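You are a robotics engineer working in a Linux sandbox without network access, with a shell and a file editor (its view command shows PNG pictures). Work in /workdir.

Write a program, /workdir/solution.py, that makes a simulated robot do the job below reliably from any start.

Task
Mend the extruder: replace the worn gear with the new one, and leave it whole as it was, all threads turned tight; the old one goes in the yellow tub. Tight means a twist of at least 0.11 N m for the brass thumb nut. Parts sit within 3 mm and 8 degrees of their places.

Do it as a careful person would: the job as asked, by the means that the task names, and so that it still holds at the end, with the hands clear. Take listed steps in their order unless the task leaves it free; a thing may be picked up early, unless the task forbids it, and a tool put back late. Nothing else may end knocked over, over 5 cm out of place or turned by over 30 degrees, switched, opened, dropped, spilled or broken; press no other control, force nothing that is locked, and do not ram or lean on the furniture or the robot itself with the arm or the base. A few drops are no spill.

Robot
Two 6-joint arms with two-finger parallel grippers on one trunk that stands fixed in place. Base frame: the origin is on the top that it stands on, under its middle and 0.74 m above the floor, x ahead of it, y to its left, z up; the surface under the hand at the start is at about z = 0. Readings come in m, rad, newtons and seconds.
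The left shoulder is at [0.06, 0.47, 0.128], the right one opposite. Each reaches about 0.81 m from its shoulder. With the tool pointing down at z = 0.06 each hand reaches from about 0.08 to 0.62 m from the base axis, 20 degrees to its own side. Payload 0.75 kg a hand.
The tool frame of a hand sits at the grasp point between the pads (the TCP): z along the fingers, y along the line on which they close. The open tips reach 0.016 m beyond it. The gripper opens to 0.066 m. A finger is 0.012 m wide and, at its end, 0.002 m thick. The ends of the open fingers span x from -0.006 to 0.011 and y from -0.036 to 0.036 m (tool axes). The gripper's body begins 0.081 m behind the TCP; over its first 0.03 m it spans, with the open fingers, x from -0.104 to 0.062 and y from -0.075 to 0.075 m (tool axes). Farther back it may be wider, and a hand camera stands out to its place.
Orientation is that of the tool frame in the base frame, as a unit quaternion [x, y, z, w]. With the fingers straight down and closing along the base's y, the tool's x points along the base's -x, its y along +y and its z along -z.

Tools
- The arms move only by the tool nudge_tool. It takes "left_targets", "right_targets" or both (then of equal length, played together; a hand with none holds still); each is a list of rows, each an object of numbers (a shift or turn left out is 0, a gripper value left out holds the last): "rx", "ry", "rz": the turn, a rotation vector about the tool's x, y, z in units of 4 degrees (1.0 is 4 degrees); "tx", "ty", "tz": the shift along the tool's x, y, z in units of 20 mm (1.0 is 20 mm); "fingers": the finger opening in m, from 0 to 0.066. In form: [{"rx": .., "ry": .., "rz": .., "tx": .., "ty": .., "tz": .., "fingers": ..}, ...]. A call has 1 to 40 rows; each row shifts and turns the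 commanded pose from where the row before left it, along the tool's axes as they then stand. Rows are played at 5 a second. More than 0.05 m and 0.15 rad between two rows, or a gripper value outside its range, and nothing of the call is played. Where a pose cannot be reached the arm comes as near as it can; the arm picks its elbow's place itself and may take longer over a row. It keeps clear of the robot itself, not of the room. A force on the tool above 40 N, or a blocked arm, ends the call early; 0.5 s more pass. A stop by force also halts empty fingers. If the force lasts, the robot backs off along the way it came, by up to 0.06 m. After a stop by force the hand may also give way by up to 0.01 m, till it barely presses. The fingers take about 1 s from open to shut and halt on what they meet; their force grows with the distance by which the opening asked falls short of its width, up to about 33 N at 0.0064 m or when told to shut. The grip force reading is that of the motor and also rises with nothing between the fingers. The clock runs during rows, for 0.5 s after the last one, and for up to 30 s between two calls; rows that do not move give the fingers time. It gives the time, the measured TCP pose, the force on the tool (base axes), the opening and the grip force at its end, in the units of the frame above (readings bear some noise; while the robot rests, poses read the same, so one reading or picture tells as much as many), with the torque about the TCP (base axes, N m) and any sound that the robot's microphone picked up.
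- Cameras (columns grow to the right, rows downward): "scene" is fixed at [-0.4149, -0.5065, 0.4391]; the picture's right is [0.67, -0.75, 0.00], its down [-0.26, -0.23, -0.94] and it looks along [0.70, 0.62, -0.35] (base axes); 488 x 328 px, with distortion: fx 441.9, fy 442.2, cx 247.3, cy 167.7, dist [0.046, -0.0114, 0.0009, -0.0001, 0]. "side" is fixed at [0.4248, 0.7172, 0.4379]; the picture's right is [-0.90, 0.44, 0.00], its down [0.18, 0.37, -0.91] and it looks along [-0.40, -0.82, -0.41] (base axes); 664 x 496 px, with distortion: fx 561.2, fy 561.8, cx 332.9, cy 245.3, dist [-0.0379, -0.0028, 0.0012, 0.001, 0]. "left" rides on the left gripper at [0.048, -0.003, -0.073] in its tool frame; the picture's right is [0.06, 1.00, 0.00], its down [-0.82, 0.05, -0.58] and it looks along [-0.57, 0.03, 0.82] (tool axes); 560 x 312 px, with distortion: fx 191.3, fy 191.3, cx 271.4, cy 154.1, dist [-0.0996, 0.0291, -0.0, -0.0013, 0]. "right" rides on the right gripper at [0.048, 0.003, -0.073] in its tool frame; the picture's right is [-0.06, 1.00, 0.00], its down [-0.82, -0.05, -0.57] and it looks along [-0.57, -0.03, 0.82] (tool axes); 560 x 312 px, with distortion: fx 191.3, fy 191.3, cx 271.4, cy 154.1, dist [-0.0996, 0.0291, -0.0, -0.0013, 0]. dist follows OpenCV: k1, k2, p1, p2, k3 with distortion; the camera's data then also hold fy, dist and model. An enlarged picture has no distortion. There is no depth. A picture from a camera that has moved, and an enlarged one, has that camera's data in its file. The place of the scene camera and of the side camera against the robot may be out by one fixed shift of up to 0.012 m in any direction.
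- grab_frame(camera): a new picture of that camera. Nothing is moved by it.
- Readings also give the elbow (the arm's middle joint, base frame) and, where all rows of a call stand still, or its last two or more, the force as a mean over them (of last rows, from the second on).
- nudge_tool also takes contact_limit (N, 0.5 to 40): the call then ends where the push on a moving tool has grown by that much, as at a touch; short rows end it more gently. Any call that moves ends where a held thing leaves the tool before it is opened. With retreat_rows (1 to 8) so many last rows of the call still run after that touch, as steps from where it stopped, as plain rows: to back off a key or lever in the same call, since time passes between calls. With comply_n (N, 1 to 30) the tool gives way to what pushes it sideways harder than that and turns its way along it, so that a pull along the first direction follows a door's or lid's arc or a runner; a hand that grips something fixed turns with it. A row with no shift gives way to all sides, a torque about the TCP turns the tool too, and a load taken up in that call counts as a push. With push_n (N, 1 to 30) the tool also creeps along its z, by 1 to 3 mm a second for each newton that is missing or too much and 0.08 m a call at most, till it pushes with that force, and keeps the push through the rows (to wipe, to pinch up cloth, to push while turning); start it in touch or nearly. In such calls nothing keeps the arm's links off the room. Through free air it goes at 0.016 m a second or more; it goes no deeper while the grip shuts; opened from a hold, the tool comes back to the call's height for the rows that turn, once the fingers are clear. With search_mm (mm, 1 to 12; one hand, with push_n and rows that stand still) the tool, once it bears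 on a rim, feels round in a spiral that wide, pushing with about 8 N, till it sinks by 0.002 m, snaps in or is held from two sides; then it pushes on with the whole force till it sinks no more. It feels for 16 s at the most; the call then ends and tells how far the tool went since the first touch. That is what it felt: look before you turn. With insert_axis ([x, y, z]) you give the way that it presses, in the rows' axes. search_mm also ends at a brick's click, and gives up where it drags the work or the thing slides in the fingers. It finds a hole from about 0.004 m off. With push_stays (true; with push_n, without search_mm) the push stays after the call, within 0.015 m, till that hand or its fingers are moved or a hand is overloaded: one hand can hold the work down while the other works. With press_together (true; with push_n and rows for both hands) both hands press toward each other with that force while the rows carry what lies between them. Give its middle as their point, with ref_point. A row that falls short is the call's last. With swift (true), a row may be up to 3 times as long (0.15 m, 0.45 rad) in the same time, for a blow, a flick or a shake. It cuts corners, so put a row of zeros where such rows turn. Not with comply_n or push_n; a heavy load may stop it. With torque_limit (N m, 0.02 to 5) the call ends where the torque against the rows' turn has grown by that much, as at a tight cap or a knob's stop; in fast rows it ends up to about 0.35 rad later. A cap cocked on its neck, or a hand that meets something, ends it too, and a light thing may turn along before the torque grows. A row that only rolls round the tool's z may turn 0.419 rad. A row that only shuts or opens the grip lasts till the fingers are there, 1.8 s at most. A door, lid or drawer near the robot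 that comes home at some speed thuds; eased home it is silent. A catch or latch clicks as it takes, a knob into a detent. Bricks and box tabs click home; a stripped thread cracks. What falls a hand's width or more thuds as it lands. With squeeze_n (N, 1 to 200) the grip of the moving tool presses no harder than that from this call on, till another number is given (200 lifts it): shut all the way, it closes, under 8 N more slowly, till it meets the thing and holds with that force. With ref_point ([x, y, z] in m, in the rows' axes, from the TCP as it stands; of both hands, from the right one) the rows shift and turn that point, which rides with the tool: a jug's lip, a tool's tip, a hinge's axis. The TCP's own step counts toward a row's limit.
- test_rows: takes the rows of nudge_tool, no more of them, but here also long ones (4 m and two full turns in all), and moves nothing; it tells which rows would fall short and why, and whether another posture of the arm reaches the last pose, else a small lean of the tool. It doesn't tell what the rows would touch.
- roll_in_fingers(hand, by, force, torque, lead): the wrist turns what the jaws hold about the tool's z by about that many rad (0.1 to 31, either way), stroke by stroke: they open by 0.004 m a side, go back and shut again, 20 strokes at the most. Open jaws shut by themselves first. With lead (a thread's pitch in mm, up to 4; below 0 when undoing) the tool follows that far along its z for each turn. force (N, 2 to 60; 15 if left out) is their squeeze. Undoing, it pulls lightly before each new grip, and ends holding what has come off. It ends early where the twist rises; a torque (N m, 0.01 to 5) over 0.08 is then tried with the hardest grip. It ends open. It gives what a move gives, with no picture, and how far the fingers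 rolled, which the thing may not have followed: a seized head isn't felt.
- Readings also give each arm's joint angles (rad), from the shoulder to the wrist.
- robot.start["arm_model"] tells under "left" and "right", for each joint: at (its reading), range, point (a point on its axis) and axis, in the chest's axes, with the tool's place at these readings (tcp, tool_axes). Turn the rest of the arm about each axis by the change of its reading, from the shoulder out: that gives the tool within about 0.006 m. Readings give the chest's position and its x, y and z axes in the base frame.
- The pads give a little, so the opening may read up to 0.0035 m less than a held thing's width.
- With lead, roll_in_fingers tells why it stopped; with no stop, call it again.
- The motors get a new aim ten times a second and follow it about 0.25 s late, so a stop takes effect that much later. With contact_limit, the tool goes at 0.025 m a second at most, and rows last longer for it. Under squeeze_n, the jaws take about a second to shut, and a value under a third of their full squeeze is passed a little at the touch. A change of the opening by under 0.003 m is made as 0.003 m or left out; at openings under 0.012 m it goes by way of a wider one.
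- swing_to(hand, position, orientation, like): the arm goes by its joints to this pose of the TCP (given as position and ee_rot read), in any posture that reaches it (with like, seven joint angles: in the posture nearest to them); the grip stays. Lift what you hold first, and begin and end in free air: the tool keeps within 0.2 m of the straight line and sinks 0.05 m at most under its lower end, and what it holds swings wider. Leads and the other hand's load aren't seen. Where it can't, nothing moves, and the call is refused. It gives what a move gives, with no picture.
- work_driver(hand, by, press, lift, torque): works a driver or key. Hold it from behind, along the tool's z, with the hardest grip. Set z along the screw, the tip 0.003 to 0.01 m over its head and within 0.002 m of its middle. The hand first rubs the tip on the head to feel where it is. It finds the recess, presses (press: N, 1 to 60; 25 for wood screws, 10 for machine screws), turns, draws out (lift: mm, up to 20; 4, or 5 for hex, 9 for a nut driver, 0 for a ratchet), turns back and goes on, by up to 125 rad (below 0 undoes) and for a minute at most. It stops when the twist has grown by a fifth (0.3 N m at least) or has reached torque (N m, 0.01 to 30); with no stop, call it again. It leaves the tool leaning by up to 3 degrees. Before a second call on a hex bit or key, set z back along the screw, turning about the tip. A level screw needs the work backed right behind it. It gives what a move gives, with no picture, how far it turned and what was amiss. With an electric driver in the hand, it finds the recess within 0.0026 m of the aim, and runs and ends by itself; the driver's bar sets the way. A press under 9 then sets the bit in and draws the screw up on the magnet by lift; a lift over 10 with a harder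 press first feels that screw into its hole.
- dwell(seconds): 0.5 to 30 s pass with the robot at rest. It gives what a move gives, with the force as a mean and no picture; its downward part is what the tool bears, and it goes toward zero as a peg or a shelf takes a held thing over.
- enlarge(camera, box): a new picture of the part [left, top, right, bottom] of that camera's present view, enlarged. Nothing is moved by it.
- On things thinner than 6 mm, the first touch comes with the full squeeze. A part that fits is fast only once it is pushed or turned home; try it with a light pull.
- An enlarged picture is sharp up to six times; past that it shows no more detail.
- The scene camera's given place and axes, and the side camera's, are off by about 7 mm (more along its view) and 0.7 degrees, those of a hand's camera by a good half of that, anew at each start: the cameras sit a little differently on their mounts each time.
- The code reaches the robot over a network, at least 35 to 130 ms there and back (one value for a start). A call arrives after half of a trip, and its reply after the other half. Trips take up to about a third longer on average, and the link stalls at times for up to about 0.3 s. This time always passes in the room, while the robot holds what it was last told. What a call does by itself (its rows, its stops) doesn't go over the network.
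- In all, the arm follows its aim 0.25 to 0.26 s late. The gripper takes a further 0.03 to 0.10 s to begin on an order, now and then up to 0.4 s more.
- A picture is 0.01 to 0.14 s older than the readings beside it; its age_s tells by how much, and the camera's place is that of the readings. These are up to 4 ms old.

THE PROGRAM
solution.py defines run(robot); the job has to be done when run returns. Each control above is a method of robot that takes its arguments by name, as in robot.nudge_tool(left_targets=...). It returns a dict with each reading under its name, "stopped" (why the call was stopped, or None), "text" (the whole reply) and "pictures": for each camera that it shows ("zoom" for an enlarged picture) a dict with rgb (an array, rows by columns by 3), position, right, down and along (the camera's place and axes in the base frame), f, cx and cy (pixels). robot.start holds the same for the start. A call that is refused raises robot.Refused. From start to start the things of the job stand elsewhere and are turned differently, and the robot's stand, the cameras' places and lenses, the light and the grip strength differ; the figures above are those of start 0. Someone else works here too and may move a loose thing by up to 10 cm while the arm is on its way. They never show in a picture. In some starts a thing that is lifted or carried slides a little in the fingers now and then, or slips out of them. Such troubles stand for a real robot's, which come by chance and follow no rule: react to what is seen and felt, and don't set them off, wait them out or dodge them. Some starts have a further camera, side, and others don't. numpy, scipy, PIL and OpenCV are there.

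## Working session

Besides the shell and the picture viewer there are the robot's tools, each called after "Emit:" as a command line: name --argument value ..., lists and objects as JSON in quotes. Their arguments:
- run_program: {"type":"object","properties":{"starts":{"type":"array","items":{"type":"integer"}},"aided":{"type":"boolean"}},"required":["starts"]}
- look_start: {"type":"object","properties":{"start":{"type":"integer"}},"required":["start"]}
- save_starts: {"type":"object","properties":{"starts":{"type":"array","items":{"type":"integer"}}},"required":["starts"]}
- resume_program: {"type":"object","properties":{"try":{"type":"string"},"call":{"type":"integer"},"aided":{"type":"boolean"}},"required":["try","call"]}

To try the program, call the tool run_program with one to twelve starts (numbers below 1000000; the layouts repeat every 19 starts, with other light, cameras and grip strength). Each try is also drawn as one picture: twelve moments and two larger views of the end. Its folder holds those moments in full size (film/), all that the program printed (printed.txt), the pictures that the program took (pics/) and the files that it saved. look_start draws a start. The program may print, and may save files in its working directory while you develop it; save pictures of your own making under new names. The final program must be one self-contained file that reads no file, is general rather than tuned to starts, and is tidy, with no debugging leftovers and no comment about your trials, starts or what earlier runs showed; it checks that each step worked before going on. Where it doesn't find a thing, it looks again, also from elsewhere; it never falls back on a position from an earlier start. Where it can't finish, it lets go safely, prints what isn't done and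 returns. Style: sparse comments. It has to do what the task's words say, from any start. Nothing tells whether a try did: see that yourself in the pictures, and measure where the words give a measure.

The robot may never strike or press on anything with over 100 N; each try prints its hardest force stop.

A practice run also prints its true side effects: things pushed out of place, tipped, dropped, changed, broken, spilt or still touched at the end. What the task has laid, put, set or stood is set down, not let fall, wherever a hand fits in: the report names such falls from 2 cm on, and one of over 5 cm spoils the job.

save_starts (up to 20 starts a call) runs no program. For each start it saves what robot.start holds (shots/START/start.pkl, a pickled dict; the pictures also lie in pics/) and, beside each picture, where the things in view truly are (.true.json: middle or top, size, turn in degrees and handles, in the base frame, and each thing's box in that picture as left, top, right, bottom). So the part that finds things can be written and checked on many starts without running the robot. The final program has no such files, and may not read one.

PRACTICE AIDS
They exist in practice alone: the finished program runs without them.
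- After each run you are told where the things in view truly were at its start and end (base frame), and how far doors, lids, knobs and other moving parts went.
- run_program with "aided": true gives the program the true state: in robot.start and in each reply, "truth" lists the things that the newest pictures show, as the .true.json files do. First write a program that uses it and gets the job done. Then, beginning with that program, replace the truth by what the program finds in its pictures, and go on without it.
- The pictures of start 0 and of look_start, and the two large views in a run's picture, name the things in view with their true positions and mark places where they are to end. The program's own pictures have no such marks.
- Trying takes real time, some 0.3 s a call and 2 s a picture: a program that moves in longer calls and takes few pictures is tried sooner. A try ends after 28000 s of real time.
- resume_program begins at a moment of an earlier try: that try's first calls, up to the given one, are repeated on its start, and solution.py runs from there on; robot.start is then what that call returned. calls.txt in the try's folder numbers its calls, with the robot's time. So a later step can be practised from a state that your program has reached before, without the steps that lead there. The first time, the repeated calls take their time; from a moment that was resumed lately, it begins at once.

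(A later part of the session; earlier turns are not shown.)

Emit:
run_program --starts '[4,5,8,9,10,11,12,13]' --aided true

```text
start 4: the program ran to its end; ended at 1455 s after 838 calls; force stops 0; side effects: none; picture: runs/028_start4/film.png
truly, at the start (base frame, m): extruder motor middle [0.214, -0.04, 0.053], turned -102.0 degrees; idler lever middle [0.203, -0.053, 0.06], turned -102.0 degrees; aluminium spacer middle [0.202, -0.021, 0.06], turned -102.0 degrees; heat sink middle [0.214, -0.04, 0.076], turned -102.0 degrees; cooling fan middle [0.214, -0.04, 0.087], turned -102.0 degrees; fan guard middle [0.214, -0.04, 0.095], turned -102.0 degrees; new gear middle [0.289, 0.274, 0.012], turned -80.0 degrees; brass thumb nut middle [0.202, -0.021, 0.104], turned -102.0 degrees; brass thumb nut middle [0.226, -0.058, 0.104], turned -102.0 degrees; worn gear middle [0.214, -0.04, 0.06], turned -102.0 degrees; yellow tub top [0.245, -0.247, 0.004], turned -95.0 degrees; yellow tub middle [0.245, -0.247, 0.015], turned -95.0 degrees; extruder leaflet middle [0.49, -0.031, 0.133], turned -88.0 degrees; spare part dish middle [0.289, 0.274, 0.006], turned -80.0 degrees; teal t-shirt middle [0.407, -0.552, 0.048], its own corners (two of the hem, then the upper outer ends) [[0.313, -0.561, 0.007], [0.417, -0.534, 0.006], [0.326, -0.682, 0.016], [0.338, -0.493, 0.005]], the middle of its top edge [0.517, -0.585, 0.009], 12% lying open
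truly, at the end (base frame, m): extruder motor middle [0.214, -0.041, 0.053], turned -103.0 degrees; idler lever middle [0.203, -0.053, 0.06], turned -106.0 degrees; aluminium spacer middle [0.202, -0.023, 0.06], turned -119.0 degrees; heat sink middle [0.214, -0.04, 0.076], turned 77.0 degrees; cooling fan middle [0.214, -0.04, 0.087], turned 166.0 degrees; fan guard middle [0.214, -0.04, 0.095], turned -103.0 degrees; new gear middle [0.289, 0.274, 0.012], turned -80.0 degrees; brass thumb nut middle [0.167, 0.062, 0.007], turned -119.0 degrees; brass thumb nut middle [0.121, -0.114, 0.007], turned -142.0 degrees; worn gear middle [0.214, -0.041, 0.06], turned -103.0 degrees; yellow tub top [0.245, -0.247, 0.004], turned -95.0 degrees; yellow tub middle [0.245, -0.247, 0.015], turned -95.0 degrees; spare part dish middle [0.289, 0.274, 0.006], turned -80.0 degrees; teal t-shirt middle [0.407, -0.552, 0.048], its own corners (two of the hem, then the upper outer ends) [[0.313, -0.561, 0.007], [0.417, -0.534, 0.006], [0.326, -0.682, 0.016], [0.338, -0.493, 0.005]], the middle of its top edge [0.517, -0.585, 0.009], 12% lying open; wash basket middle [0.415, -0.575, 0.043], turned -90.0 degrees
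                                                                                                                                                                                                                                                                                                                                                                                                                                                                                                                                                                                                                                                                                                                                                                                                                                                                                                                                                                                                                                                                                                                                                                                                                                                                                                                                                                                                                                                                                                                                                                                                                                    
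TROUBLE inj 71
DROP guard p48-49 true [-63. 31. 15.] t0 found [-64. 29. 17.] t1
TROUBLE inj low
DROP fan p57-59 true [ 15. -14. 86.] t4 found [ 16. -15. 86.] t4
TROUBLE the fan can't be picked up
DROP fan p62-77 true [ 75. -47. 14.] t161 found [ 76. -49. 10.] t22 BACK
DROP fan p86-87 true [ 241. -136. 5.] t0 found [ 241. -134. 2.] t1
TROUBLE inj 32
DROP heat p95-113 true [132. -31. 6.] t0 found [130. -30. 7.] t0
TROUBLE inj 36
DROP heat p127-137 true [-36. -46. 18.] t180 found [-37. -47. 17.] t2 BACK
DROP heat p146-147 true [-145. -38. 6.] t0 found [-144. -38. 8.] t0
TROUBLE inj 48
DROP fan p166-167 true [ -67. -139. 5.] t180 found [ -66. -141. 5.] t0 BACK
DROP fan p176-177 true [ 239. -136. 5.] t0 found [ 240. -134. 3.] t1
TROUBLE inj 60
DROP guard p191-199 true [ -7. -66. 10.] t19 found [ -5. -67. 5.] t17
TROUBLE the guard can't be picked up
DROP guard p207-213 true [ 82. 108. 3.] t0 found [ 80. 108. 2.] t4
END

start 5: the program ran to its end; ended at 1138 s after 586 calls; force stops 24, the hardest at 52 N; side effects: ex sink is still touched; picture: runs/028_start5/film.png
truly, at the start (base frame, m): extruder motor middle [0.25, -0.054, 0.053], turned -102.0 degrees; idler lever middle [0.239, -0.067, 0.06], turned -102.0 degrees; aluminium spacer middle [0.238, -0.035, 0.06], turned -102.0 degrees; heat sink middle [0.25, -0.054, 0.076], turned -102.0 degrees; cooling fan middle [0.25, -0.054, 0.087], turned -102.0 degrees; fan guard middle [0.25, -0.054, 0.095], turned -102.0 degrees; new gear middle [0.128, 0.19, 0.012], turned -123.0 degrees; brass thumb nut middle [0.238, -0.035, 0.104], turned -102.0 degrees; brass thumb nut middle [0.262, -0.072, 0.104], turned -102.0 degrees; worn gear middle [0.25, -0.054, 0.06], turned -102.0 degrees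; yellow tub top [0.225, -0.266, 0.004], turned -111.0 degrees; extruder leaflet middle [0.43, 0.005, 0.133], turned -90.0 degrees; yellow tub middle [0.225, -0.266, 0.015], turned -111.0 degrees; spare part dish middle [0.128, 0.19, 0.006], turned -123.0 degrees; teal t-shirt middle [0.307, -0.552, 0.048], its own corners (two of the hem, then the upper outer ends) [[0.213, -0.561, 0.007], [0.317, -0.534, 0.006], [0.226, -0.682, 0.016], [0.238, -0.493, 0.005]], the middle of its top edge [0.417, -0.585, 0.009], 12% lying open; wash basket middle [0.315, -0.575, 0.043], turned -90.0 degrees
truly, at the end (base frame, m): extruder motor middle [0.25, -0.054, 0.053], turned -102.0 degrees; idler lever middle [0.239, -0.068, 0.06], turned -99.0 degrees; aluminium spacer middle [0.238, -0.035, 0.06], turned -110.0 degrees; heat sink middle [0.076, -0.159, 0.035], turned 148.0 degrees; cooling fan middle [0.135, 0.065, 0.005], turned -98.0 degrees; fan guard middle [0.135, -0.069, 0.003], turned 50.0 degrees; new gear middle [0.128, 0.19, 0.012], turned -123.0 degrees; brass thumb nut middle [0.164, 0.004, 0.007], turned -82.0 degrees; brass thumb nut middle [0.149, -0.129, 0.007], turned -139.0 degrees; worn gear middle [0.249, -0.054, 0.06], turned -107.0 degrees; yellow tub top [0.225, -0.266, 0.004], turned -111.0 degrees; yellow tub middle [0.225, -0.266, 0.015], turned -111.0 degrees; spare part dish middle [0.128, 0.19, 0.006], turned -123.0 degrees; extruder leaflet middle [0.454, 0.019, 0.133], turned -90.0 degrees
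                                                                                                                                                                                                                                                                                                                                                                                                                                                                                                                                                                                                                                                                                                                                                                                                                                                                                                                                                                                                                                                                                                                                                                                                                                                                                                                                                                                                                                                                                                                                                                                                                                                                                                                                                                                   
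TROUBLE inj 42
DROP guard p48-58 true [-7. 82. 18.] t48 found [-10. 83. 12.] t52
TROUBLE the guard has slipped out of the fingers
DROP guard p62-63 true [37. 73. 8.] t13 found [37. 73. 10.] t13
TROUBLE the guard can't be picked up
DROP guard p66-67 true [37. 73. 3.] t0 found [33. 75. -2.] t3
TROUBLE inj 22
DROP fan p80-165 true [-206. -9. 5.] t0 found [-206. -10. 1.] t1
TROUBLE inj 8
DROP heat p178-189 true [-51. -65. 14.] t162 found [-52. -64. 15.] t19 BACK
TROUBLE the right hand can't reach [ 68. -169. 45.]
TROUBLE no free place for the heat sink
TROUBLE no free place for the heat sink
TROUBLE no free place for the heat sink
TROUBLE no free place for the heat sink
TROUBLE no free place for the heat sink
TROUBLE no free place for the heat sink
free place for the heat sink

start 8: the program ran to its end; ended at 876 s after 545 calls; force stops 0; side effects: ex fan is still touched; picture: runs/028_start8/film.png
truly, at the start (base frame, m): extruder motor middle [0.142, -0.092, 0.053], turned -136.0 degrees; idler lever middle [0.125, -0.097, 0.06], turned -136.0 degrees; aluminium spacer middle [0.142, -0.07, 0.06], turned -136.0 degrees; heat sink middle [0.142, -0.092, 0.076], turned -136.0 degrees; cooling fan middle [0.142, -0.092, 0.087], turned -136.0 degrees; fan guard middle [0.142, -0.092, 0.095], turned -136.0 degrees; new gear middle [0.123, 0.233, 0.012], turned -98.0 degrees; brass thumb nut middle [0.142, -0.07, 0.104], turned -136.0 degrees; brass thumb nut middle [0.141, -0.114, 0.104], turned -136.0 degrees; yellow tub top [0.14, -0.29, 0.004], turned -68.0 degrees; teal t-shirt middle [0.307, -0.602, 0.048], its own corners (two of the hem, then the upper outer ends) [[0.213, -0.611, 0.007], [0.318, -0.583, 0.006], [0.227, -0.732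, 0.016], [0.238, -0.543, 0.005]], the middle of its top edge [0.418, -0.635, 0.009], 12% lying open; wash basket middle [0.315, -0.625, 0.043], turned -90.0 degrees; yellow tub middle [0.14, -0.29, 0.015], turned -68.0 degrees; extruder leaflet middle [0.391, -0.142, 0.133], turned -100.0 degrees; spare part dish middle [0.123, 0.233, 0.006], turned -98.0 degrees
truly, at the end (base frame, m): extruder motor middle [0.137, -0.089, 0.053], turned 27.0 degrees; idler lever middle [0.151, -0.091, 0.06], turned 19.0 degrees; aluminium spacer middle [0.129, -0.11, 0.06], turned 23.0 degrees; heat sink middle [0.136, -0.09, 0.076], turned 27.0 degrees; cooling fan middle [-0.002, -0.063, 0.036], turned 3.0 degrees; fan guard middle [0.218, 0.033, 0.003], turned 162.0 degrees; new gear middle [0.123, 0.233, 0.012], turned -98.0 degrees; brass thumb nut middle [0.219, -0.014, 0.007], turned -159.0 degrees; brass thumb nut middle [0.085, -0.195, 0.007], turned -84.0 degrees; yellow tub middle [0.14, -0.29, 0.015], turned -68.0 degrees; spare part dish middle [0.123, 0.233, 0.006], turned -98.0 degrees; extruder leaflet middle [0.391, -0.142, 0.133], turned -100.0 degrees
                                                                                                                                                                                                                                                                                                                                                                                                                                                                                                                                                                                                                                                                                                                                                                                                                                                                                                                                                                                                                                                                                                                                                                                                                                                              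                                                                                                                                                                                                                                                                                                                                                                                                                                                                                                                                                                                                                                                                            
TROUBLE inj 52
DROP guard p47-48 true [23. 47. 15.] t0 found [23. 47. 11.] t3
TROUBLE the fan has slipped out of the fingers
DROP fan p61-62 true [-0. 0. 87.] t0 found home
TROUBLE inj 64
DROP fan p65-66 true [-25. 88. 5.] t0 found [-26. 88. 4.] t0
TROUBLE inj 73
DROP heat p79-80 true [75. 25. 14.] t23 found [75. 25. 14.] t23
TROUBLE inj 20
DROP heat p89-99 true [ 36. -57. 16.] t22 found [ 36. -57. 15.] t22
TROUBLE inj 55
DROP fan p132-133 true [-12. 92. 5.] t180 found [ 10. -93. 5.] t2 BACK
TROUBLE the fan can't be picked up
DROP fan p140-155 true [-112. 86. 36.] t113 found LOST
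7 steps farther than a row can; nothing moved

start 9: the program ran to its end; ended at 467 s after 259 calls; force stops 0; side effects: none; picture: runs/028_start9/film.png
truly, at the start (base frame, m): extruder motor middle [0.195, 0.066, 0.053], turned -123.0 degrees; idler lever middle [0.18, 0.057, 0.06], turned -123.0 degrees; aluminium spacer middle [0.19, 0.087, 0.06], turned -123.0 degrees; heat sink middle [0.195, 0.066, 0.076], turned -123.0 degrees; cooling fan middle [0.195, 0.066, 0.087], turned -123.0 degrees; fan guard middle [0.195, 0.066, 0.095], turned -123.0 degrees; new gear middle [0.188, 0.273, 0.012], turned -79.0 degrees; brass thumb nut middle [0.19, 0.087, 0.104], turned -123.0 degrees; brass thumb nut middle [0.2, 0.044, 0.104], turned -123.0 degrees; worn gear middle [0.195, 0.066, 0.06], turned -123.0 degrees; extruder leaflet middle [0.392, 0.04, 0.133], turned -89.0 degrees; spare part dish middle [0.188, 0.273, 0.006], turned -79.0 degrees; yellow tub middle [0.178, -0.26, 0.015], turned -103.0 degrees
truly, at the end (base frame, m): extruder motor middle [0.195, 0.065, 0.053], turned -123.0 degrees; idler lever middle [0.18, 0.057, 0.06], turned -123.0 degrees; aluminium spacer middle [0.19, 0.087, 0.06], turned -123.0 degrees; heat sink middle [0.195, 0.065, 0.076], turned -123.0 degrees; cooling fan middle [0.195, 0.065, 0.087], turned -123.0 degrees; fan guard middle [0.14, 0.061, 0.037], turned -95.0 degrees; new gear middle [0.188, 0.273, 0.012], turned -79.0 degrees; brass thumb nut middle [0.145, 0.166, 0.007], turned -178.0 degrees; brass thumb nut middle [0.085, 0.152, 0.007], turned -158.0 degrees; worn gear middle [0.195, 0.065, 0.06], turned -123.0 degrees; spare part dish middle [0.188, 0.273, 0.006], turned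 -79.0 degrees; extruder leaflet middle [0.392, 0.04, 0.133], turned -89.0 degrees; yellow tub middle [0.178, -0.26, 0.015], turned -103.0 degrees
                                                                                                                                                                                                                                                                                                                                                                                                                                                                                                                                                                                                                                                                                                                                                                                                                                                                                                                                                                                                                                                                                                                                                                                                                                                                                                                                                                                                                                                                                                                                                                                                                                                                                                                                                                                                                                                                                                                                                                                                                                                                                                                                                                                                                                         
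TROUBLE inj 54
DROP guard p47-108 true [ 33. -44. 37.] t56 found [ 22. -51. 16.] t54
TROUBLE no hand gets at the guard
TROUBLE no hand gets at the guard
TROUBLE no hand gets at the guard
TROUBLE no hand gets at the guard
TROUBLE no hand gets at the guard
TROUBLE no hand gets at the guard
TROUBLE no hand gets at the guard
hand gets at the guard

start 10: the program ran to its end; ended at 921 s after 578 calls; force stops 0; side effects: none; picture: runs/028_start10/film.png
truly, at the start (base frame, m): extruder motor middle [0.206, 0.101, 0.053], turned -94.0 degrees; idler lever middle [0.198, 0.086, 0.06], turned -94.0 degrees; aluminium spacer middle [0.192, 0.118, 0.06], turned -94.0 degrees; heat sink middle [0.206, 0.101, 0.076], turned -94.0 degrees; cooling fan middle [0.206, 0.101, 0.087], turned -94.0 degrees; fan guard middle [0.206, 0.101, 0.095], turned -94.0 degrees; new gear middle [0.332, 0.263, 0.012], turned -105.0 degrees; brass thumb nut middle [0.192, 0.118, 0.104], turned -94.0 degrees; brass thumb nut middle [0.221, 0.085, 0.104], turned -94.0 degrees; worn gear middle [0.206, 0.101, 0.06], turned -94.0 degrees; yellow tub top [0.256, -0.229, 0.004], turned -51.0 degrees; extruder leaflet middle [0.509, -0.059, 0.133], turned -96.0 degrees; yellow tub middle [0.256, -0.229, 0.015], turned -51.0 degrees; spare part dish middle [0.332, 0.263, 0.006], turned -105.0 degrees
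truly, at the end (base frame, m): extruder motor middle [0.207, 0.102, 0.053], turned -94.0 degrees; idler lever middle [0.199, 0.086, 0.06], turned -91.0 degrees; aluminium spacer middle [0.192, 0.118, 0.06], turned -94.0 degrees; heat sink middle [0.207, 0.101, 0.076], turned 86.0 degrees; cooling fan middle [0.207, 0.101, 0.087], turned -94.0 degrees; fan guard middle [0.207, 0.102, 0.095], turned -94.0 degrees; new gear middle [0.332, 0.263, 0.012], turned -105.0 degrees; brass thumb nut middle [0.229, -0.004, 0.007], turned -120.0 degrees; brass thumb nut middle [0.307, 0.07, 0.007], turned -113.0 degrees; worn gear middle [0.207, 0.101, 0.06], turned -94.0 degrees; yellow tub top [0.256, -0.229, 0.004], turned -51.0 degrees; yellow tub middle [0.256, -0.229, 0.015], turned -51.0 degrees; spare part dish middle [0.332, 0.263, 0.006], turned -105.0 degrees; teal t-shirt middle [0.407, -0.552, 0.048], its own corners (two of the hem, then the upper outer ends) [[0.313, -0.56, 0.007], [0.418, -0.533, 0.006], [0.327, -0.681, 0.016], [0.338, -0.493, 0.005]], the middle of its top edge [0.518, -0.585, 0.009], 12% lying open; wash basket middle [0.415, -0.575, 0.043], turned -90.0 degrees
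                                                                                                                                                                                                                                                                                                                                                                                                                                                                                                                                                                                                                                                                                                                                                                                                                                                                                                                                                                                                                                                                                                                                                                                                                                                                                                                                                                                                                                                                                                                                                                                                                                                                                                                                                                                                                                                                                                                                                                                                                   
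TROUBLE inj low
DROP guard p47-49 true [ 11. -13. 95.] t0 found [ 10. -12. 95.] t0
TROUBLE inj 72
DROP fan p62-63 true [80. -5. 13.] t18 found [81. -5. 12.] t17
TROUBLE inj 13
DROP heat p71-81 true [ -39. -102. 6.] t0 found [ -38. -100. 7.] t0
TROUBLE inj 66
DROP heat p90-91 true [-72. 91. 12.] t180 found [-73. 92. 14.] t0 BACK
DROP heat p100-101 true [-143. -29. 6.] t0 found [-144. -28. 6.] t0
TROUBLE inj 48
DROP fan p115-116 true [56. -0. 17.] t0 found [59. 0. 15.] t1
TROUBLE inj low
DROP guard p135-137 true [-10. 8. 95.] t0 found [-11. 9. 94.] t2
END

start 11: the program ran to its end; ended at 1834 s after 672 calls; force stops 0; side effects: none; picture: runs/028_start11/film.png
truly, at the start (base frame, m): extruder motor middle [0.165, -0.022, 0.053], turned -130.0 degrees; idler lever middle [0.15, -0.029, 0.06], turned -130.0 degrees; aluminium spacer middle [0.163, 0.0, 0.06], turned -130.0 degrees; heat sink middle [0.165, -0.022, 0.076], turned -130.0 degrees; cooling fan middle [0.165, -0.022, 0.087], turned -130.0 degrees; fan guard middle [0.165, -0.022, 0.095], turned -130.0 degrees; new gear middle [0.298, 0.299, 0.012], turned -64.0 degrees; brass thumb nut middle [0.163, 0.0, 0.104], turned -130.0 degrees; brass thumb nut middle [0.167, -0.043, 0.104], turned -130.0 degrees; worn gear middle [0.165, -0.022, 0.06], turned -130.0 degrees; yellow tub top [0.287, -0.234, 0.004], turned -106.0 degrees; extruder leaflet middle [0.498, -0.073, 0.133], turned -90.0 degrees; yellow tub middle [0.287, -0.234, 0.015], turned -106.0 degrees; spare part dish middle [0.298, 0.299, 0.006], turned -64.0 degrees
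truly, at the end (base frame, m): extruder motor middle [0.165, -0.022, 0.053], turned -130.0 degrees; idler lever middle [0.15, -0.029, 0.06], turned -129.0 degrees; aluminium spacer middle [0.164, 0.0, 0.06], turned -130.0 degrees; heat sink middle [0.166, -0.022, 0.076], turned -130.0 degrees; cooling fan middle [0.132, -0.191, 0.021], turned 135.0 degrees; fan guard middle [0.161, -0.148, 0.003], turned 132.0 degrees; new gear middle [0.298, 0.299, 0.012], turned -64.0 degrees; brass thumb nut middle [0.269, 0.029, 0.007], turned -158.0 degrees; brass thumb nut middle [0.266, -0.044, 0.007], turned 171.0 degrees; worn gear middle [0.166, -0.022, 0.06], turned -130.0 degrees; yellow tub top [0.287, -0.234, 0.004], turned -106.0 degrees; yellow tub middle [0.287, -0.234, 0.015], turned -106.0 degrees; spare part dish middle [0.298, 0.299, 0.006], turned -64.0 degrees; teal t-shirt middle [0.407, -0.552, 0.048], its own corners (two of the hem, then the upper outer ends) [[0.313, -0.56, 0.007], [0.418, -0.533, 0.006], [0.327, -0.681, 0.016], [0.338, -0.493, 0.005]], the middle of its top edge [0.518, -0.585, 0.009], 12% lying open; extruder leaflet middle [0.498, -0.073, 0.133], turned -90.0 degrees
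                                                                                                                                                                                                                                                                                                                                                                                                                                                                                                                                                                                                                                                                                                                                                                                                                                                                                                                                                                                                                                                                                                                                                                                                                                                                                                                                                                                                                                          
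TROUBLE inj low
DROP guard p47-49 true [-13. 11. 95.] t0 found [-12. 11. 95.] t0
TROUBLE the guard can't be picked up
DROP guard p52-54 true [-13. 8. 95.] t0 found [-12. 7. 94.] t0
TROUBLE the guard can't be picked up
DROP guard p57-59 true [-13. 8. 95.] t0 found [-12. 7. 95.] t0
TROUBLE the guard can't be picked up
DROP guard p67-68 true [ 61. 102. 3.] t0 found [ 61. 101. 5.] t0
TROUBLE inj 13
DROP fan p76-86 true [-33. -85. 5.] t180 found [-34. -87. 3.] t2 BACK
TROUBLE the right hand can't reach [ 127. -197. 34.]
TROUBLE the fan can't be picked up
DROP fan p96-183 true [151. 83. 21.] t90 found [210. 118. 6.] t23 BACK
TROUBLE the fan can't be picked up
DROP fan p185-187 true [151. 83. 21.] t90 found [145. 80. 10.] t33 BACK
TROUBLE the fan can't be picked up
DROP fan p189-204 true [151. 83. 21.] t90 found [150. 81. 14.] t44 BACK
TROUBLE the fan can't be picked up
DROP fan p206-222 true [151. 83. 21.] t90 found [143. 78. 14.] t32 BACK
TROUBLE the fan can't be picked up
DROP fan p224-310 true [151. 83. 21.] t90 found [207. 118. 7.] t23 BACK
TROUBLE the fan can't be picked up
fan can't be picked up

start 12: the program ran to its end; ended at 839 s after 565 calls; force stops 0; side effects: none; picture: runs/028_start12/film.png
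truly, at the start (base frame, m): extruder motor middle [0.139, -0.086, 0.053], turned -84.0 degrees; idler lever middle [0.133, -0.102, 0.06], turned -84.0 degrees; aluminium spacer middle [0.122, -0.072, 0.06], turned -84.0 degrees; heat sink middle [0.139, -0.086, 0.076], turned -84.0 degrees; cooling fan middle [0.139, -0.086, 0.087], turned -84.0 degrees; fan guard middle [0.139, -0.086, 0.095], turned -84.0 degrees; new gear middle [0.223, 0.251, 0.012], turned -110.0 degrees; brass thumb nut middle [0.122, -0.072, 0.104], turned -84.0 degrees; brass thumb nut middle [0.156, -0.1, 0.104], turned -84.0 degrees; worn gear middle [0.139, -0.086, 0.06], turned -84.0 degrees; teal t-shirt middle [0.407, -0.552, 0.048], its own corners (two of the hem, then the upper outer ends) [[0.313, -0.56, 0.007], [0.418, -0.533, 0.006], [0.327, -0.681, 0.016], [0.338, -0.493, 0.005]], the middle of its top edge [0.518, -0.585, 0.009], 12% lying open; wash basket middle [0.415, -0.575, 0.043], turned -90.0 degrees; yellow tub middle [0.253, -0.291, 0.015], turned -97.0 degrees; spare part dish middle [0.223, 0.251, 0.006], turned -110.0 degrees
truly, at the end (base frame, m): extruder motor middle [0.139, -0.086, 0.053], turned -84.0 degrees; idler lever middle [0.134, -0.101, 0.06], turned -87.0 degrees; aluminium spacer middle [0.122, -0.072, 0.06], turned -84.0 degrees; heat sink middle [0.139, -0.086, 0.076], turned -84.0 degrees; cooling fan middle [0.139, -0.085, 0.087], turned -85.0 degrees; fan guard middle [0.139, -0.085, 0.095], turned -84.0 degrees; new gear middle [0.223, 0.251, 0.012], turned -110.0 degrees; brass thumb nut middle [0.235, -0.123, 0.007], turned -152.0 degrees; brass thumb nut middle [0.235, -0.063, 0.007], turned -144.0 degrees; worn gear middle [0.139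, -0.086, 0.06], turned -84.0 degrees; yellow tub top [0.253, -0.291, 0.004], turned -97.0 degrees; yellow tub middle [0.253, -0.291, 0.015], turned -97.0 degrees; spare part dish middle [0.223, 0.251, 0.006], turned -110.0 degrees; teal t-shirt middle [0.407, -0.552, 0.048], its own corners (two of the hem, then the upper outer ends) [[0.313, -0.56, 0.007], [0.418, -0.533, 0.006], [0.327, -0.681, 0.016], [0.338, -0.493, 0.005]], the middle of its top edge [0.518, -0.585, 0.009], 12% lying open; wash basket middle [0.415, -0.575, 0.043], turned -90.0 degrees
                                                                                                                                                                                                                                                                                                                                                                                                                                                                                                                                                                                                                                                                                                                                                                                                                                                                                                                                                                                                                                                                                                                                                                                                                                                                                                                                                                                                                                                                                                                                                                                                                                                                                                                                                                                                                                                                                                           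                                                                        
TROUBLE inj 65
DROP guard p47-48 true [ 58. -31. 15.] t0 found [ 57. -30. 14.] t3
TROUBLE inj 27
DROP fan p61-71 true [-68. 77. 5.] t180 found [-69. 76. 7.] t0 BACK
DROP fan p80-81 true [122. -38. 5.] t0 found [122. -36. 5.] t1
TROUBLE inj 71
DROP heat p89-93 true [-39. 67. 13.] t19 found [-42. 69. 13.] t19
TROUBLE inj 52
DROP heat p102-104 true [-16. -59. 15.] t26 found [-18. -59. 14.] t25
TROUBLE inj 14
DROP fan p123-125 true [-11. 1. 99.] t40 found [-12. 1. 99.] t40
TROUBLE the guard has slipped out of the fingers
DROP guard p139-140 true [-119. 4. 3.] t0 found [-119. 3. 5.] t0
END

start 13: the program ran to its end; ended at 915 s after 589 calls; force stops 0; side effects: none; picture: runs/028_start13/film.png
truly, at the start (base frame, m): extruder motor middle [0.123, 0.114, 0.053], turned -92.0 degrees; idler lever middle [0.115, 0.099, 0.06], turned -92.0 degrees; aluminium spacer middle [0.108, 0.13, 0.06], turned -92.0 degrees; heat sink middle [0.123, 0.114, 0.076], turned -92.0 degrees; cooling fan middle [0.123, 0.114, 0.087], turned -92.0 degrees; fan guard middle [0.123, 0.114, 0.095], turned -92.0 degrees; new gear middle [0.212, 0.288, 0.012], turned -86.0 degrees; brass thumb nut middle [0.108, 0.13, 0.104], turned -92.0 degrees; brass thumb nut middle [0.138, 0.098, 0.104], turned -92.0 degrees; worn gear middle [0.123, 0.114, 0.06], turned -92.0 degrees; yellow tub top [0.256, -0.253, 0.004], turned -87.0 degrees; teal t-shirt middle [0.357, -0.502, 0.048], its own corners (two of the hem, then the upper outer ends) [[0.263, -0.511, 0.007], [0.367, -0.484, 0.006], [0.276, -0.632, 0.016], [0.288, -0.443, 0.005]], the middle of its top edge [0.467, -0.535, 0.009], 12%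 lying open; wash basket middle [0.365, -0.525, 0.043], turned -90.0 degrees; yellow tub middle [0.256, -0.253, 0.015], turned -87.0 degrees; spare part dish middle [0.212, 0.288, 0.006], turned -86.0 degrees; extruder leaflet middle [0.454, 0.056, 0.133], turned -89.0 degrees
truly, at the end (base frame, m): extruder motor middle [0.123, 0.114, 0.053], turned -92.0 degrees; idler lever middle [0.116, 0.099, 0.06], turned -93.0 degrees; aluminium spacer middle [0.109, 0.13, 0.06], turned -82.0 degrees; heat sink middle [0.123, 0.114, 0.076], turned -92.0 degrees; cooling fan middle [0.123, 0.115, 0.087], turned 88.0 degrees; fan guard middle [0.123, 0.114, 0.095], turned -92.0 degrees; new gear middle [0.212, 0.288, 0.012], turned -86.0 degrees; brass thumb nut middle [0.221, 0.106, 0.007], turned -67.0 degrees; brass thumb nut middle [0.22, 0.06, 0.007], turned -102.0 degrees; worn gear middle [0.123, 0.114, 0.06], turned -92.0 degrees; yellow tub top [0.256, -0.253, 0.004], turned -87.0 degrees; spare part dish middle [0.212, 0.288, 0.006], turned -86.0 degrees; teal t-shirt middle [0.357, -0.502, 0.048], its own corners (two of the hem, then the upper outer ends) [[0.263, -0.511, 0.007], [0.367, -0.484, 0.006], [0.276, -0.632, 0.016], [0.288, -0.443, 0.005]], the middle of its top edge [0.467, -0.535, 0.009], 12% lying open; yellow tub middle [0.256, -0.253, 0.015], turned -87.0 degrees; wash basket middle [0.365, -0.525, 0.043], turned -90.0 degrees
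                                                                                                                                                                                                                                                                                                                                                                                                                                                                                                                                                                                                                                                                                                                                                                                                                                                                                                                                                                                                                                                                                                                                                                                                                                                                                                                                                                                                                                                                                                                                                                                                                                                                                                                                                                                                                                                                                                                                                                                                          
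TROUBLE inj low
DROP guard p47-49 true [-9. 11. 95.] t0 found [-9. 10. 95.] t1
TROUBLE inj low
DROP fan p57-59 true [ 15. -17. 85.] t6 found [ 15. -17. 84.] t5
TROUBLE inj low
DROP heat p72-82 true [-36. 44. 18.] t180 found [-33. 43. 19.] t2 BACK
DROP heat p91-92 true [-284. 199. 6.] t0 found [-282. 203. 8.] t1
TROUBLE inj 46
DROP heat p101-103 true [-10. -57. 15.] t24 found [-11. -59. 13.] t24
TROUBLE inj 62
DROP fan p117-118 true [ 22. -108. 5.] t0 found [ 23. -111. 5.] t0
TROUBLE inj 67
DROP guard p137-145 true [ 25. -59. 11.] t23 found [ 25. -61. 3.] t19
END
```

```bash
cd /workdir && grep -n -A32 "turn_over" runs/028_start5/printed.txt | cut -c1-200 | head -70; echo ======; grep -n -B3 -A25 "fan has slipped" runs/028_start8/printed.txt | cut -c1-220 | head -60
```

```text
407:1106 c566 turn_over R
408-1106 c566  spot_for heat sink [R] (41.0, -49.0)
409-1106 c566   -> (70.0 -165.0 0.0 y58.6 t0.0)
410-1106 c566  set_down R (70.0 -165.0 0.0 y58.6 t0.0)
411-1114 c569   p193 heat sink ok sh 0.71 n 62 (72.3 -164.6 134.2 y148.5 t1.9) d [ 0.01  0.1   0.19  0.16  0.25 -0.01]
412-1118 c571     at (-140.5 149.1 2.2 y70.1 t0.7) F [ 1.7  1.4 10. ]
413-1118 c571   release R
414-1120 c572    -> (70.5 -165.0 0.2 y148.5 t0.3) in stand (-140.5 149.1 2.2 y70.1 t0.7) F [-0.7  3.3 -4.1]
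415-1120 c572   lower (70.0 -165.0 0.0 y148.5 t0.0) -> (70.5 -165.0 0.2 y148.5 t0.3) true [ 139. -149.    6.] t180
416-1121 c574   p194 heat sink ok sh 0.86 n 89 (70.5 -165.1 0.6 y148.5 t0.8) d [-0.09  0.07  0.36  0.83 -0.01  0.01]
417-1121 c574  pick_up R heat sink (10.8 0.0 14.9 y-0.0 t139.0)
418-1129 c579   p195 heat sink ok sh 0.92 n 96 (70.6 -164.3 1.0 y58.3 t1.1) d [ 0.76  0.31  0.46  0.27 -1.08 -0.17]
419-1131 c581   p196 heat sink ok sh 0.77 n 80 (70.6 -164.8 1.2 y58.6 t0.2) d [-0.48 -0.28  0.14  0.01  0.17  0.25]
420-1133 c582   settle 1 True [ 0.04  0.24 -0.12 -0.14 -0.07 -0.19]
421-1134 c583   descend 1 [-0.    0.49  0.01]
422-1134 c583   grip R heat sink (70.6 -164.8 1.2 y58.6 t0.0)
423-1136 c584    -> True w 41.8 F [-0.7 -3.1 -0.5] held (-1.3 0.0 18.2 y-0.2 t139.1)
424-1138 c586   p197 heat sink FAIL sh 0.36 n 32 (69.8 -167.4 23.0 y59.0 t3.4) d [-3.12  0.61 -6.82 -2.26  1.92  0.18]
425-1138 c586  TROUBLE the right hand can't reach [  68. -169.   45.]
426-1138 c586 spot_for heat sink [R]
427-1138 c586  TROUBLE no free place for the heat sink
428-1138 c586 spot_for heat sink [R]
429-1138 c586  TROUBLE no free place for the heat sink
430-1138 c586 spot_for heat sink [R]
431-1138 c586  TROUBLE no free place for the heat sink
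432-1138 c586 spot_for heat sink [R]
433-1138 c586  TROUBLE no free place for the heat sink
434-1138 c586 spot_for heat sink [R]
435-1138 c586  TROUBLE no free place for the heat sink
436-1138 c586 spot_for heat sink [R]
437-1138 c586  TROUBLE no free place for the heat sink
438-Traceback (most recent call last):
439-  File "solution.py", line 1605, in run
======
173- 350 c228  grip R fan (143.8 -93.7 82.2 y43.7 t0.3)
174- 352 c229   -> True w 41.3 F [-0.1  2.6 -0.3] held (2.3 0.0 18.8 y-0.1 t179.7)
175- 354 c230  STOPPED right stopped in row 8 (right hand): the held thing left the tool; the commanded pose is now the measured one F [0.8 3.5 1.4] w 0.0
176: 355 c231  TROUBLE the fan has slipped out of the fingers
177- 355 c231 recover R fan
178- 359 c234  is_home R fan
179- 359 c235   p061 extruder ok sh 0.94 n 245 (144.1 -92.7 0.2 y43.8 t0.5) d [ 0.62  0.18 -0.06 -0.01 -0.22  0.12]
180- 359 c236   p062 fan ok sh 0.97 n 97 (144.3 -93.3 81.9 y44.2 t0.5) d [ 0.42 -0.2  -0.23 -0.03 -0.01  0.42]
181- 359 c236   -> True
182- 359 c236 DROP fan p61-62 true [-0.  0. 87.] t0 found home
183- 359 c236 take_off R fan
184- 361 c239  p063 extruder ok sh 0.94 n 245 (143.8 -92.9 0.6 y43.9 t0.5) d [-0.27  0.1   0.38 -0.11 -0.04  0.07]
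185- 362 c241  p064 extruder ok sh 0.94 n 208 (143.5 -93.4 0.1 y43.9 t0.4) d [-0.47 -0.2  -0.43 -0.12  0.08  0.01]
186- 364 c242  settle 1 True [ 0.13  0.8   0.3  -0.02 -0.03  0.13]
187- 365 c243  descend 1 [1.1  0.62 0.4 ]
188- 365 c243  grip R fan (143.2 -93.8 82.1 y43.9 t0.3)
189- 367 c244   -> True w 41.3 F [ 0.6 -0.4 -0.5] held (1.8 0.0 18.2 y0.4 t179.8)
190- 370 c245    at (-0.2 -0.1 112.4 y-0.2 t0.1) F [ 1.6  0.  -5.4]
191- 375 c249 TROUBLE inj 64
192- 375 c249 recover R fan
193- 379 c254  p066 examine (223.5 -145.3 5.0 y60.0 t0.0) True 0.88 (223.2 -139.0 -1.4 y56.8 t0.3)
194- 379 c254 DROP fan p65-66 true [-25.  88.   5.] t0 found [-26.  88.   4.] t0
195- 379 c254 grasp_for fan R
196- 379 c254  -> right aside 84 lean -15 room [  9.63 -37.98]
197- 379 c254 pick_up R fan (-0.0 -0.5 19.6 y90.0 t165.0)
198- 391 c259  p067 fan ok sh 0.84 n 84 (221.3 -140.6 -0.1 y57.1 t0.1) d [-2.36  0.7   1.22  0.02  0.32  0.27]
199- 393 c261  p068 fan ok sh 0.84 n 84 (221.2 -140.1 -0.1 y57.1 t0.2) d [ 0.29  0.35  0.01  0.21  0.1  -0.01]
200- 394 c262  settle 1 True [-0.66 -0.73  0.42  0.23 -0.01  0.21]
201- 396 c263  descend 1 [-1.69 -0.06  0.93]
--
421-                                                                                                                                                                                                                        
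422-TROUBLE inj 52
423-DROP guard p47-48 true [23. 47. 15.] t0 found [23. 47. 11.] t3
424:TROUBLE the fan has slipped out of the fingers
425-DROP fan p61-62 true [-0. 0. 87.] t0 found home
426-TROUBLE inj 64
427-DROP fan p65-66 true [-25. 88. 5.] t0 found [-26. 88. 4.] t0
428-TROUBLE inj 73
429-DROP heat p79-80 true [75. 25. 14.] t23 found [75. 25. 14.] t23
430-TROUBLE inj 20
431-DROP heat p89-99 true [ 36. -57. 16.] t22 found [ 36. -57. 15.] t22
432-TROUBLE inj 55
433-DROP fan p132-133 true [-12. 92. 5.] t180 found [ 10. -93. 5.] t2 BACK
434-TROUBLE the fan can't be picked up
435-DROP fan p140-155 true [-112. 86. 36.] t113 found LOST
436-7 steps farther than a row can; nothing moved
```

View /workdir/runs/028_start8/film.png

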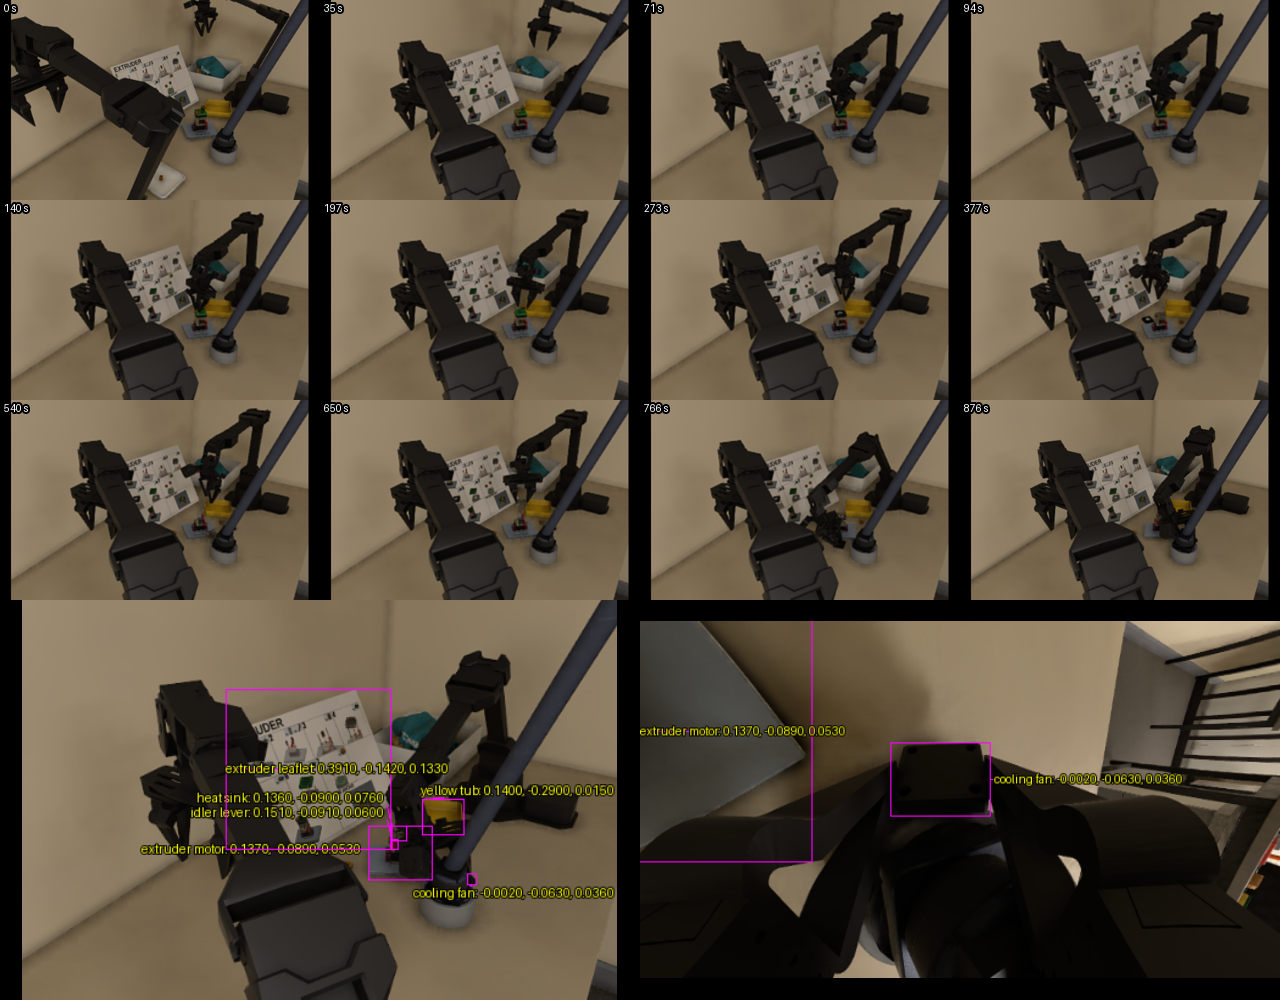

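```bash
cd /workdir && grep -n "extruder ok\|extruder FAIL\|TROUBLE\|STOPPED\|grasp_for\|-> right\|-> left" runs/028_start8/printed.txt | cut -c1-150 | awk 'NR>45' | head -70; tail -42 runs/028_start8/printed.txt | head -26 | cut -c1-200
```

```text
234: 444 c298  p077 extruder ok sh 0.89 n 333 (143.7 -93.5 0.7 y43.8 t0.4) d [ 0.16 -0.21  0.63 -0.25 -0.02 -0.11]
235: 446 c300  p078 extruder ok sh 0.87 n 292 (143.3 -93.1 0.7 y44.0 t0.4) d [ 0.01  0.49  0.02  0.16 -0.09  0.21]
241: 459 c308 TROUBLE inj 73
245: 463 c313 grasp_for heat sink R
246: 463 c313  -> right aside -34 lean -0 room [ 3.32 35.  ]
264: 498 c333 grasp_for heat sink R
265: 498 c333  -> right aside 30 lean -0 room [1.01 3.  ]
274: 518 c347 TROUBLE inj 20
277: 521 c351   p089 extruder FAIL sh 0.52 n 196 (144.0 -92.9 0.3 y43.8 t0.4) d [ 0.6  -0.35 -0.39  0.43  0.48 -0.21]
282: 540 c355   p092 extruder FAIL sh 0.51 n 180 (143.4 -93.0 0.3 y44.0 t0.1) d [ 0.08 -0.05 -0.41  0.09  0.51  0.02]
287: 562 c359   p095 extruder FAIL sh 0.52 n 201 (143.4 -93.5 0.5 y44.1 t0.5) d [-0.2  -0.4  -0.21 -0.28  0.09  0.12]
293: 584 c364 grasp_for heat sink R
294: 584 c364  -> right aside -113 lean 30 room [-3.08  0.  ]
312: 624 c385 grasp_for heat sink R
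313: 624 c385  -> right aside 59 lean -0 room [10.44 39.97]
323: 650 c403  p108 extruder ok sh 0.91 n 152 (143.0 -94.0 0.3 y43.8 t0.1) d [-0.5  -0.54  0.27  0.11  0.01 -0.18]
325: 652 c406  p110 extruder ok sh 0.85 n 112 (143.2 -93.5 1.1 y43.9 t0.1) d [0.49 0.29 1.12 0.06 0.04 0.09]
331: 665 c414  p113 extruder FAIL sh 0.55 n 83 (141.6 -79.8 0.1 y21.6 t0.1) d [  8.28  11.05   0.11  -0.01   0.08 -22.3 ]
333: 668 c417   p115 extruder FAIL sh 0.27 n 57 (137.3 -108.3 -0.4 y130.9 t0.6) d [-9.46 18.67 -1.54 -0.68 -0.06 57.  ]
334: 668 c418   p116 extruder FAIL sh 0.29 n 55 (228.1 -20.7 -0.5 y168.9 t1.4) d [ -2.3  -19.39  -1.66   1.41   0.66  85.06]
335: 668 c419   p117 extruder FAIL sh 0.39 n 33 (147.0 -193.7 -0.4 y111.8 t0.5) d [ 0.46  9.12 -1.57  0.04 -0.47 17.95]
336: 668 c420   p118 extruder FAIL sh 0.29 n 79 (98.3 -188.7 -1.3 y-158.1 t0.3) d [-11.86   1.49  -2.45   0.    -0.32  -1.94]
337: 668 c421   p119 extruder FAIL sh 0.31 n 70 (150.5 -49.6 0.6 y-26.3 t0.3) d [ -8.42 -16.46  -0.53  -0.3    0.22 -90.19]
338: 672 c424   p121 extruder ok sh 0.73 n 102 (146.8 -92.2 0.3 y-158.3 t0.5) d [ 0.42 -2.5  -0.84 -0.07 -0.46 -2.16]
339: 676 c426  p122 extruder ok sh 0.77 n 125 (145.5 -91.0 0.6 y21.5 t0.0) d [-1.17  1.66  0.62  0.05 -0.   -0.21]
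341: 677 c429  p124 extruder ok sh 0.67 n 115 (146.9 -93.3 0.5 y21.6 t0.0) d [ 0.47 -2.61  0.48  0.    0.01  0.14]
350: 686 c437   p127 extruder ok sh 0.92 n 299 (145.8 -91.1 -0.1 y21.5 t0.7) d [-0.16  2.48 -0.63  0.67 -0.06 -0.18]
353: 686 c438 grasp_for fan R
354: 686 c438  -> right aside 60 lean -0 room [17.35 17.98]
363: 712 c456 TROUBLE inj 55
367: 717 c461 grasp_for fan R
368: 717 c461  -> right aside -72 lean 30 room [-8.22 32.95]
389: 788 c509   TROUBLE the fan can't be picked up
422:TROUBLE inj 52
424:TROUBLE the fan has slipped out of the fingers
426:TROUBLE inj 64
428:TROUBLE inj 73
430:TROUBLE inj 20
432:TROUBLE inj 55
434:TROUBLE the fan can't be picked up
 834 c532  p149 examine (18.6 60.2 5.0 y30.0 t0.0) False 0.00 (17.0 50.1 5.2 y-3.3 t8.5) | 0.00 (16.8 50.2 5.2 y-2.3 t8.7)
 845 c536  p151 examine (18.6 48.2 5.0 y80.0 t0.0) False 0.47 (23.5 36.1 15.1 y122.3 t44.9) | 0.00 (17.9 50.1 6.6 y113.1 t6.9)
 856 c540  p153 examine (18.6 48.2 5.0 y80.0 t0.0) False 0.48 (22.9 40.5 12.1 y121.9 t44.3) | 0.00 (18.9 45.7 5.8 y104.3 t2.7)
 867 c544  p155 examine (18.6 52.2 5.0 y80.0 t0.0) False 0.46 (22.9 42.0 11.1 y121.8 t44.5) | 0.00 (20.4 42.5 5.2 y103.5 t4.0)
 867 c545 DROP fan p140-155 true [-112.   86.   36.] t113 found LOST
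self, *a, **k)
  File "solution.py", line 696, in move
    done = self.play(commands, **options)
  File "solution.py", line 670, in play
    return self.send(self.rows(commands), **options)
           ~~~~~~~~~^^^^^^^^^^^^^^^^^^^^^^^^^^^^^^^^
  File "solution.py", line 1553, in send
    r = _rr(self, rows, **o)
  File "solution.py", line 657, in send
    self.read(self.robot.nudge_tool(**{f"{self.side}_targets": rows[first:first + 40]}, **options))
              ~~~~~~~~~~~~~~~~~~~~~^^^^^^^^^^^^^^^^^^^^^^^^^^^^^^^^^^^^^^^^^^^^^^^^^^^^^^^^^^^^^^^
  File "solution.py", line 1458, in f
    s.n[0] += 1; r = v(**kw)
                     ~^^^^^^
    return self._answer()
           ~~~~~~~~~~~~^^
Refused: row 7 steps farther than a row can; nothing moved
```

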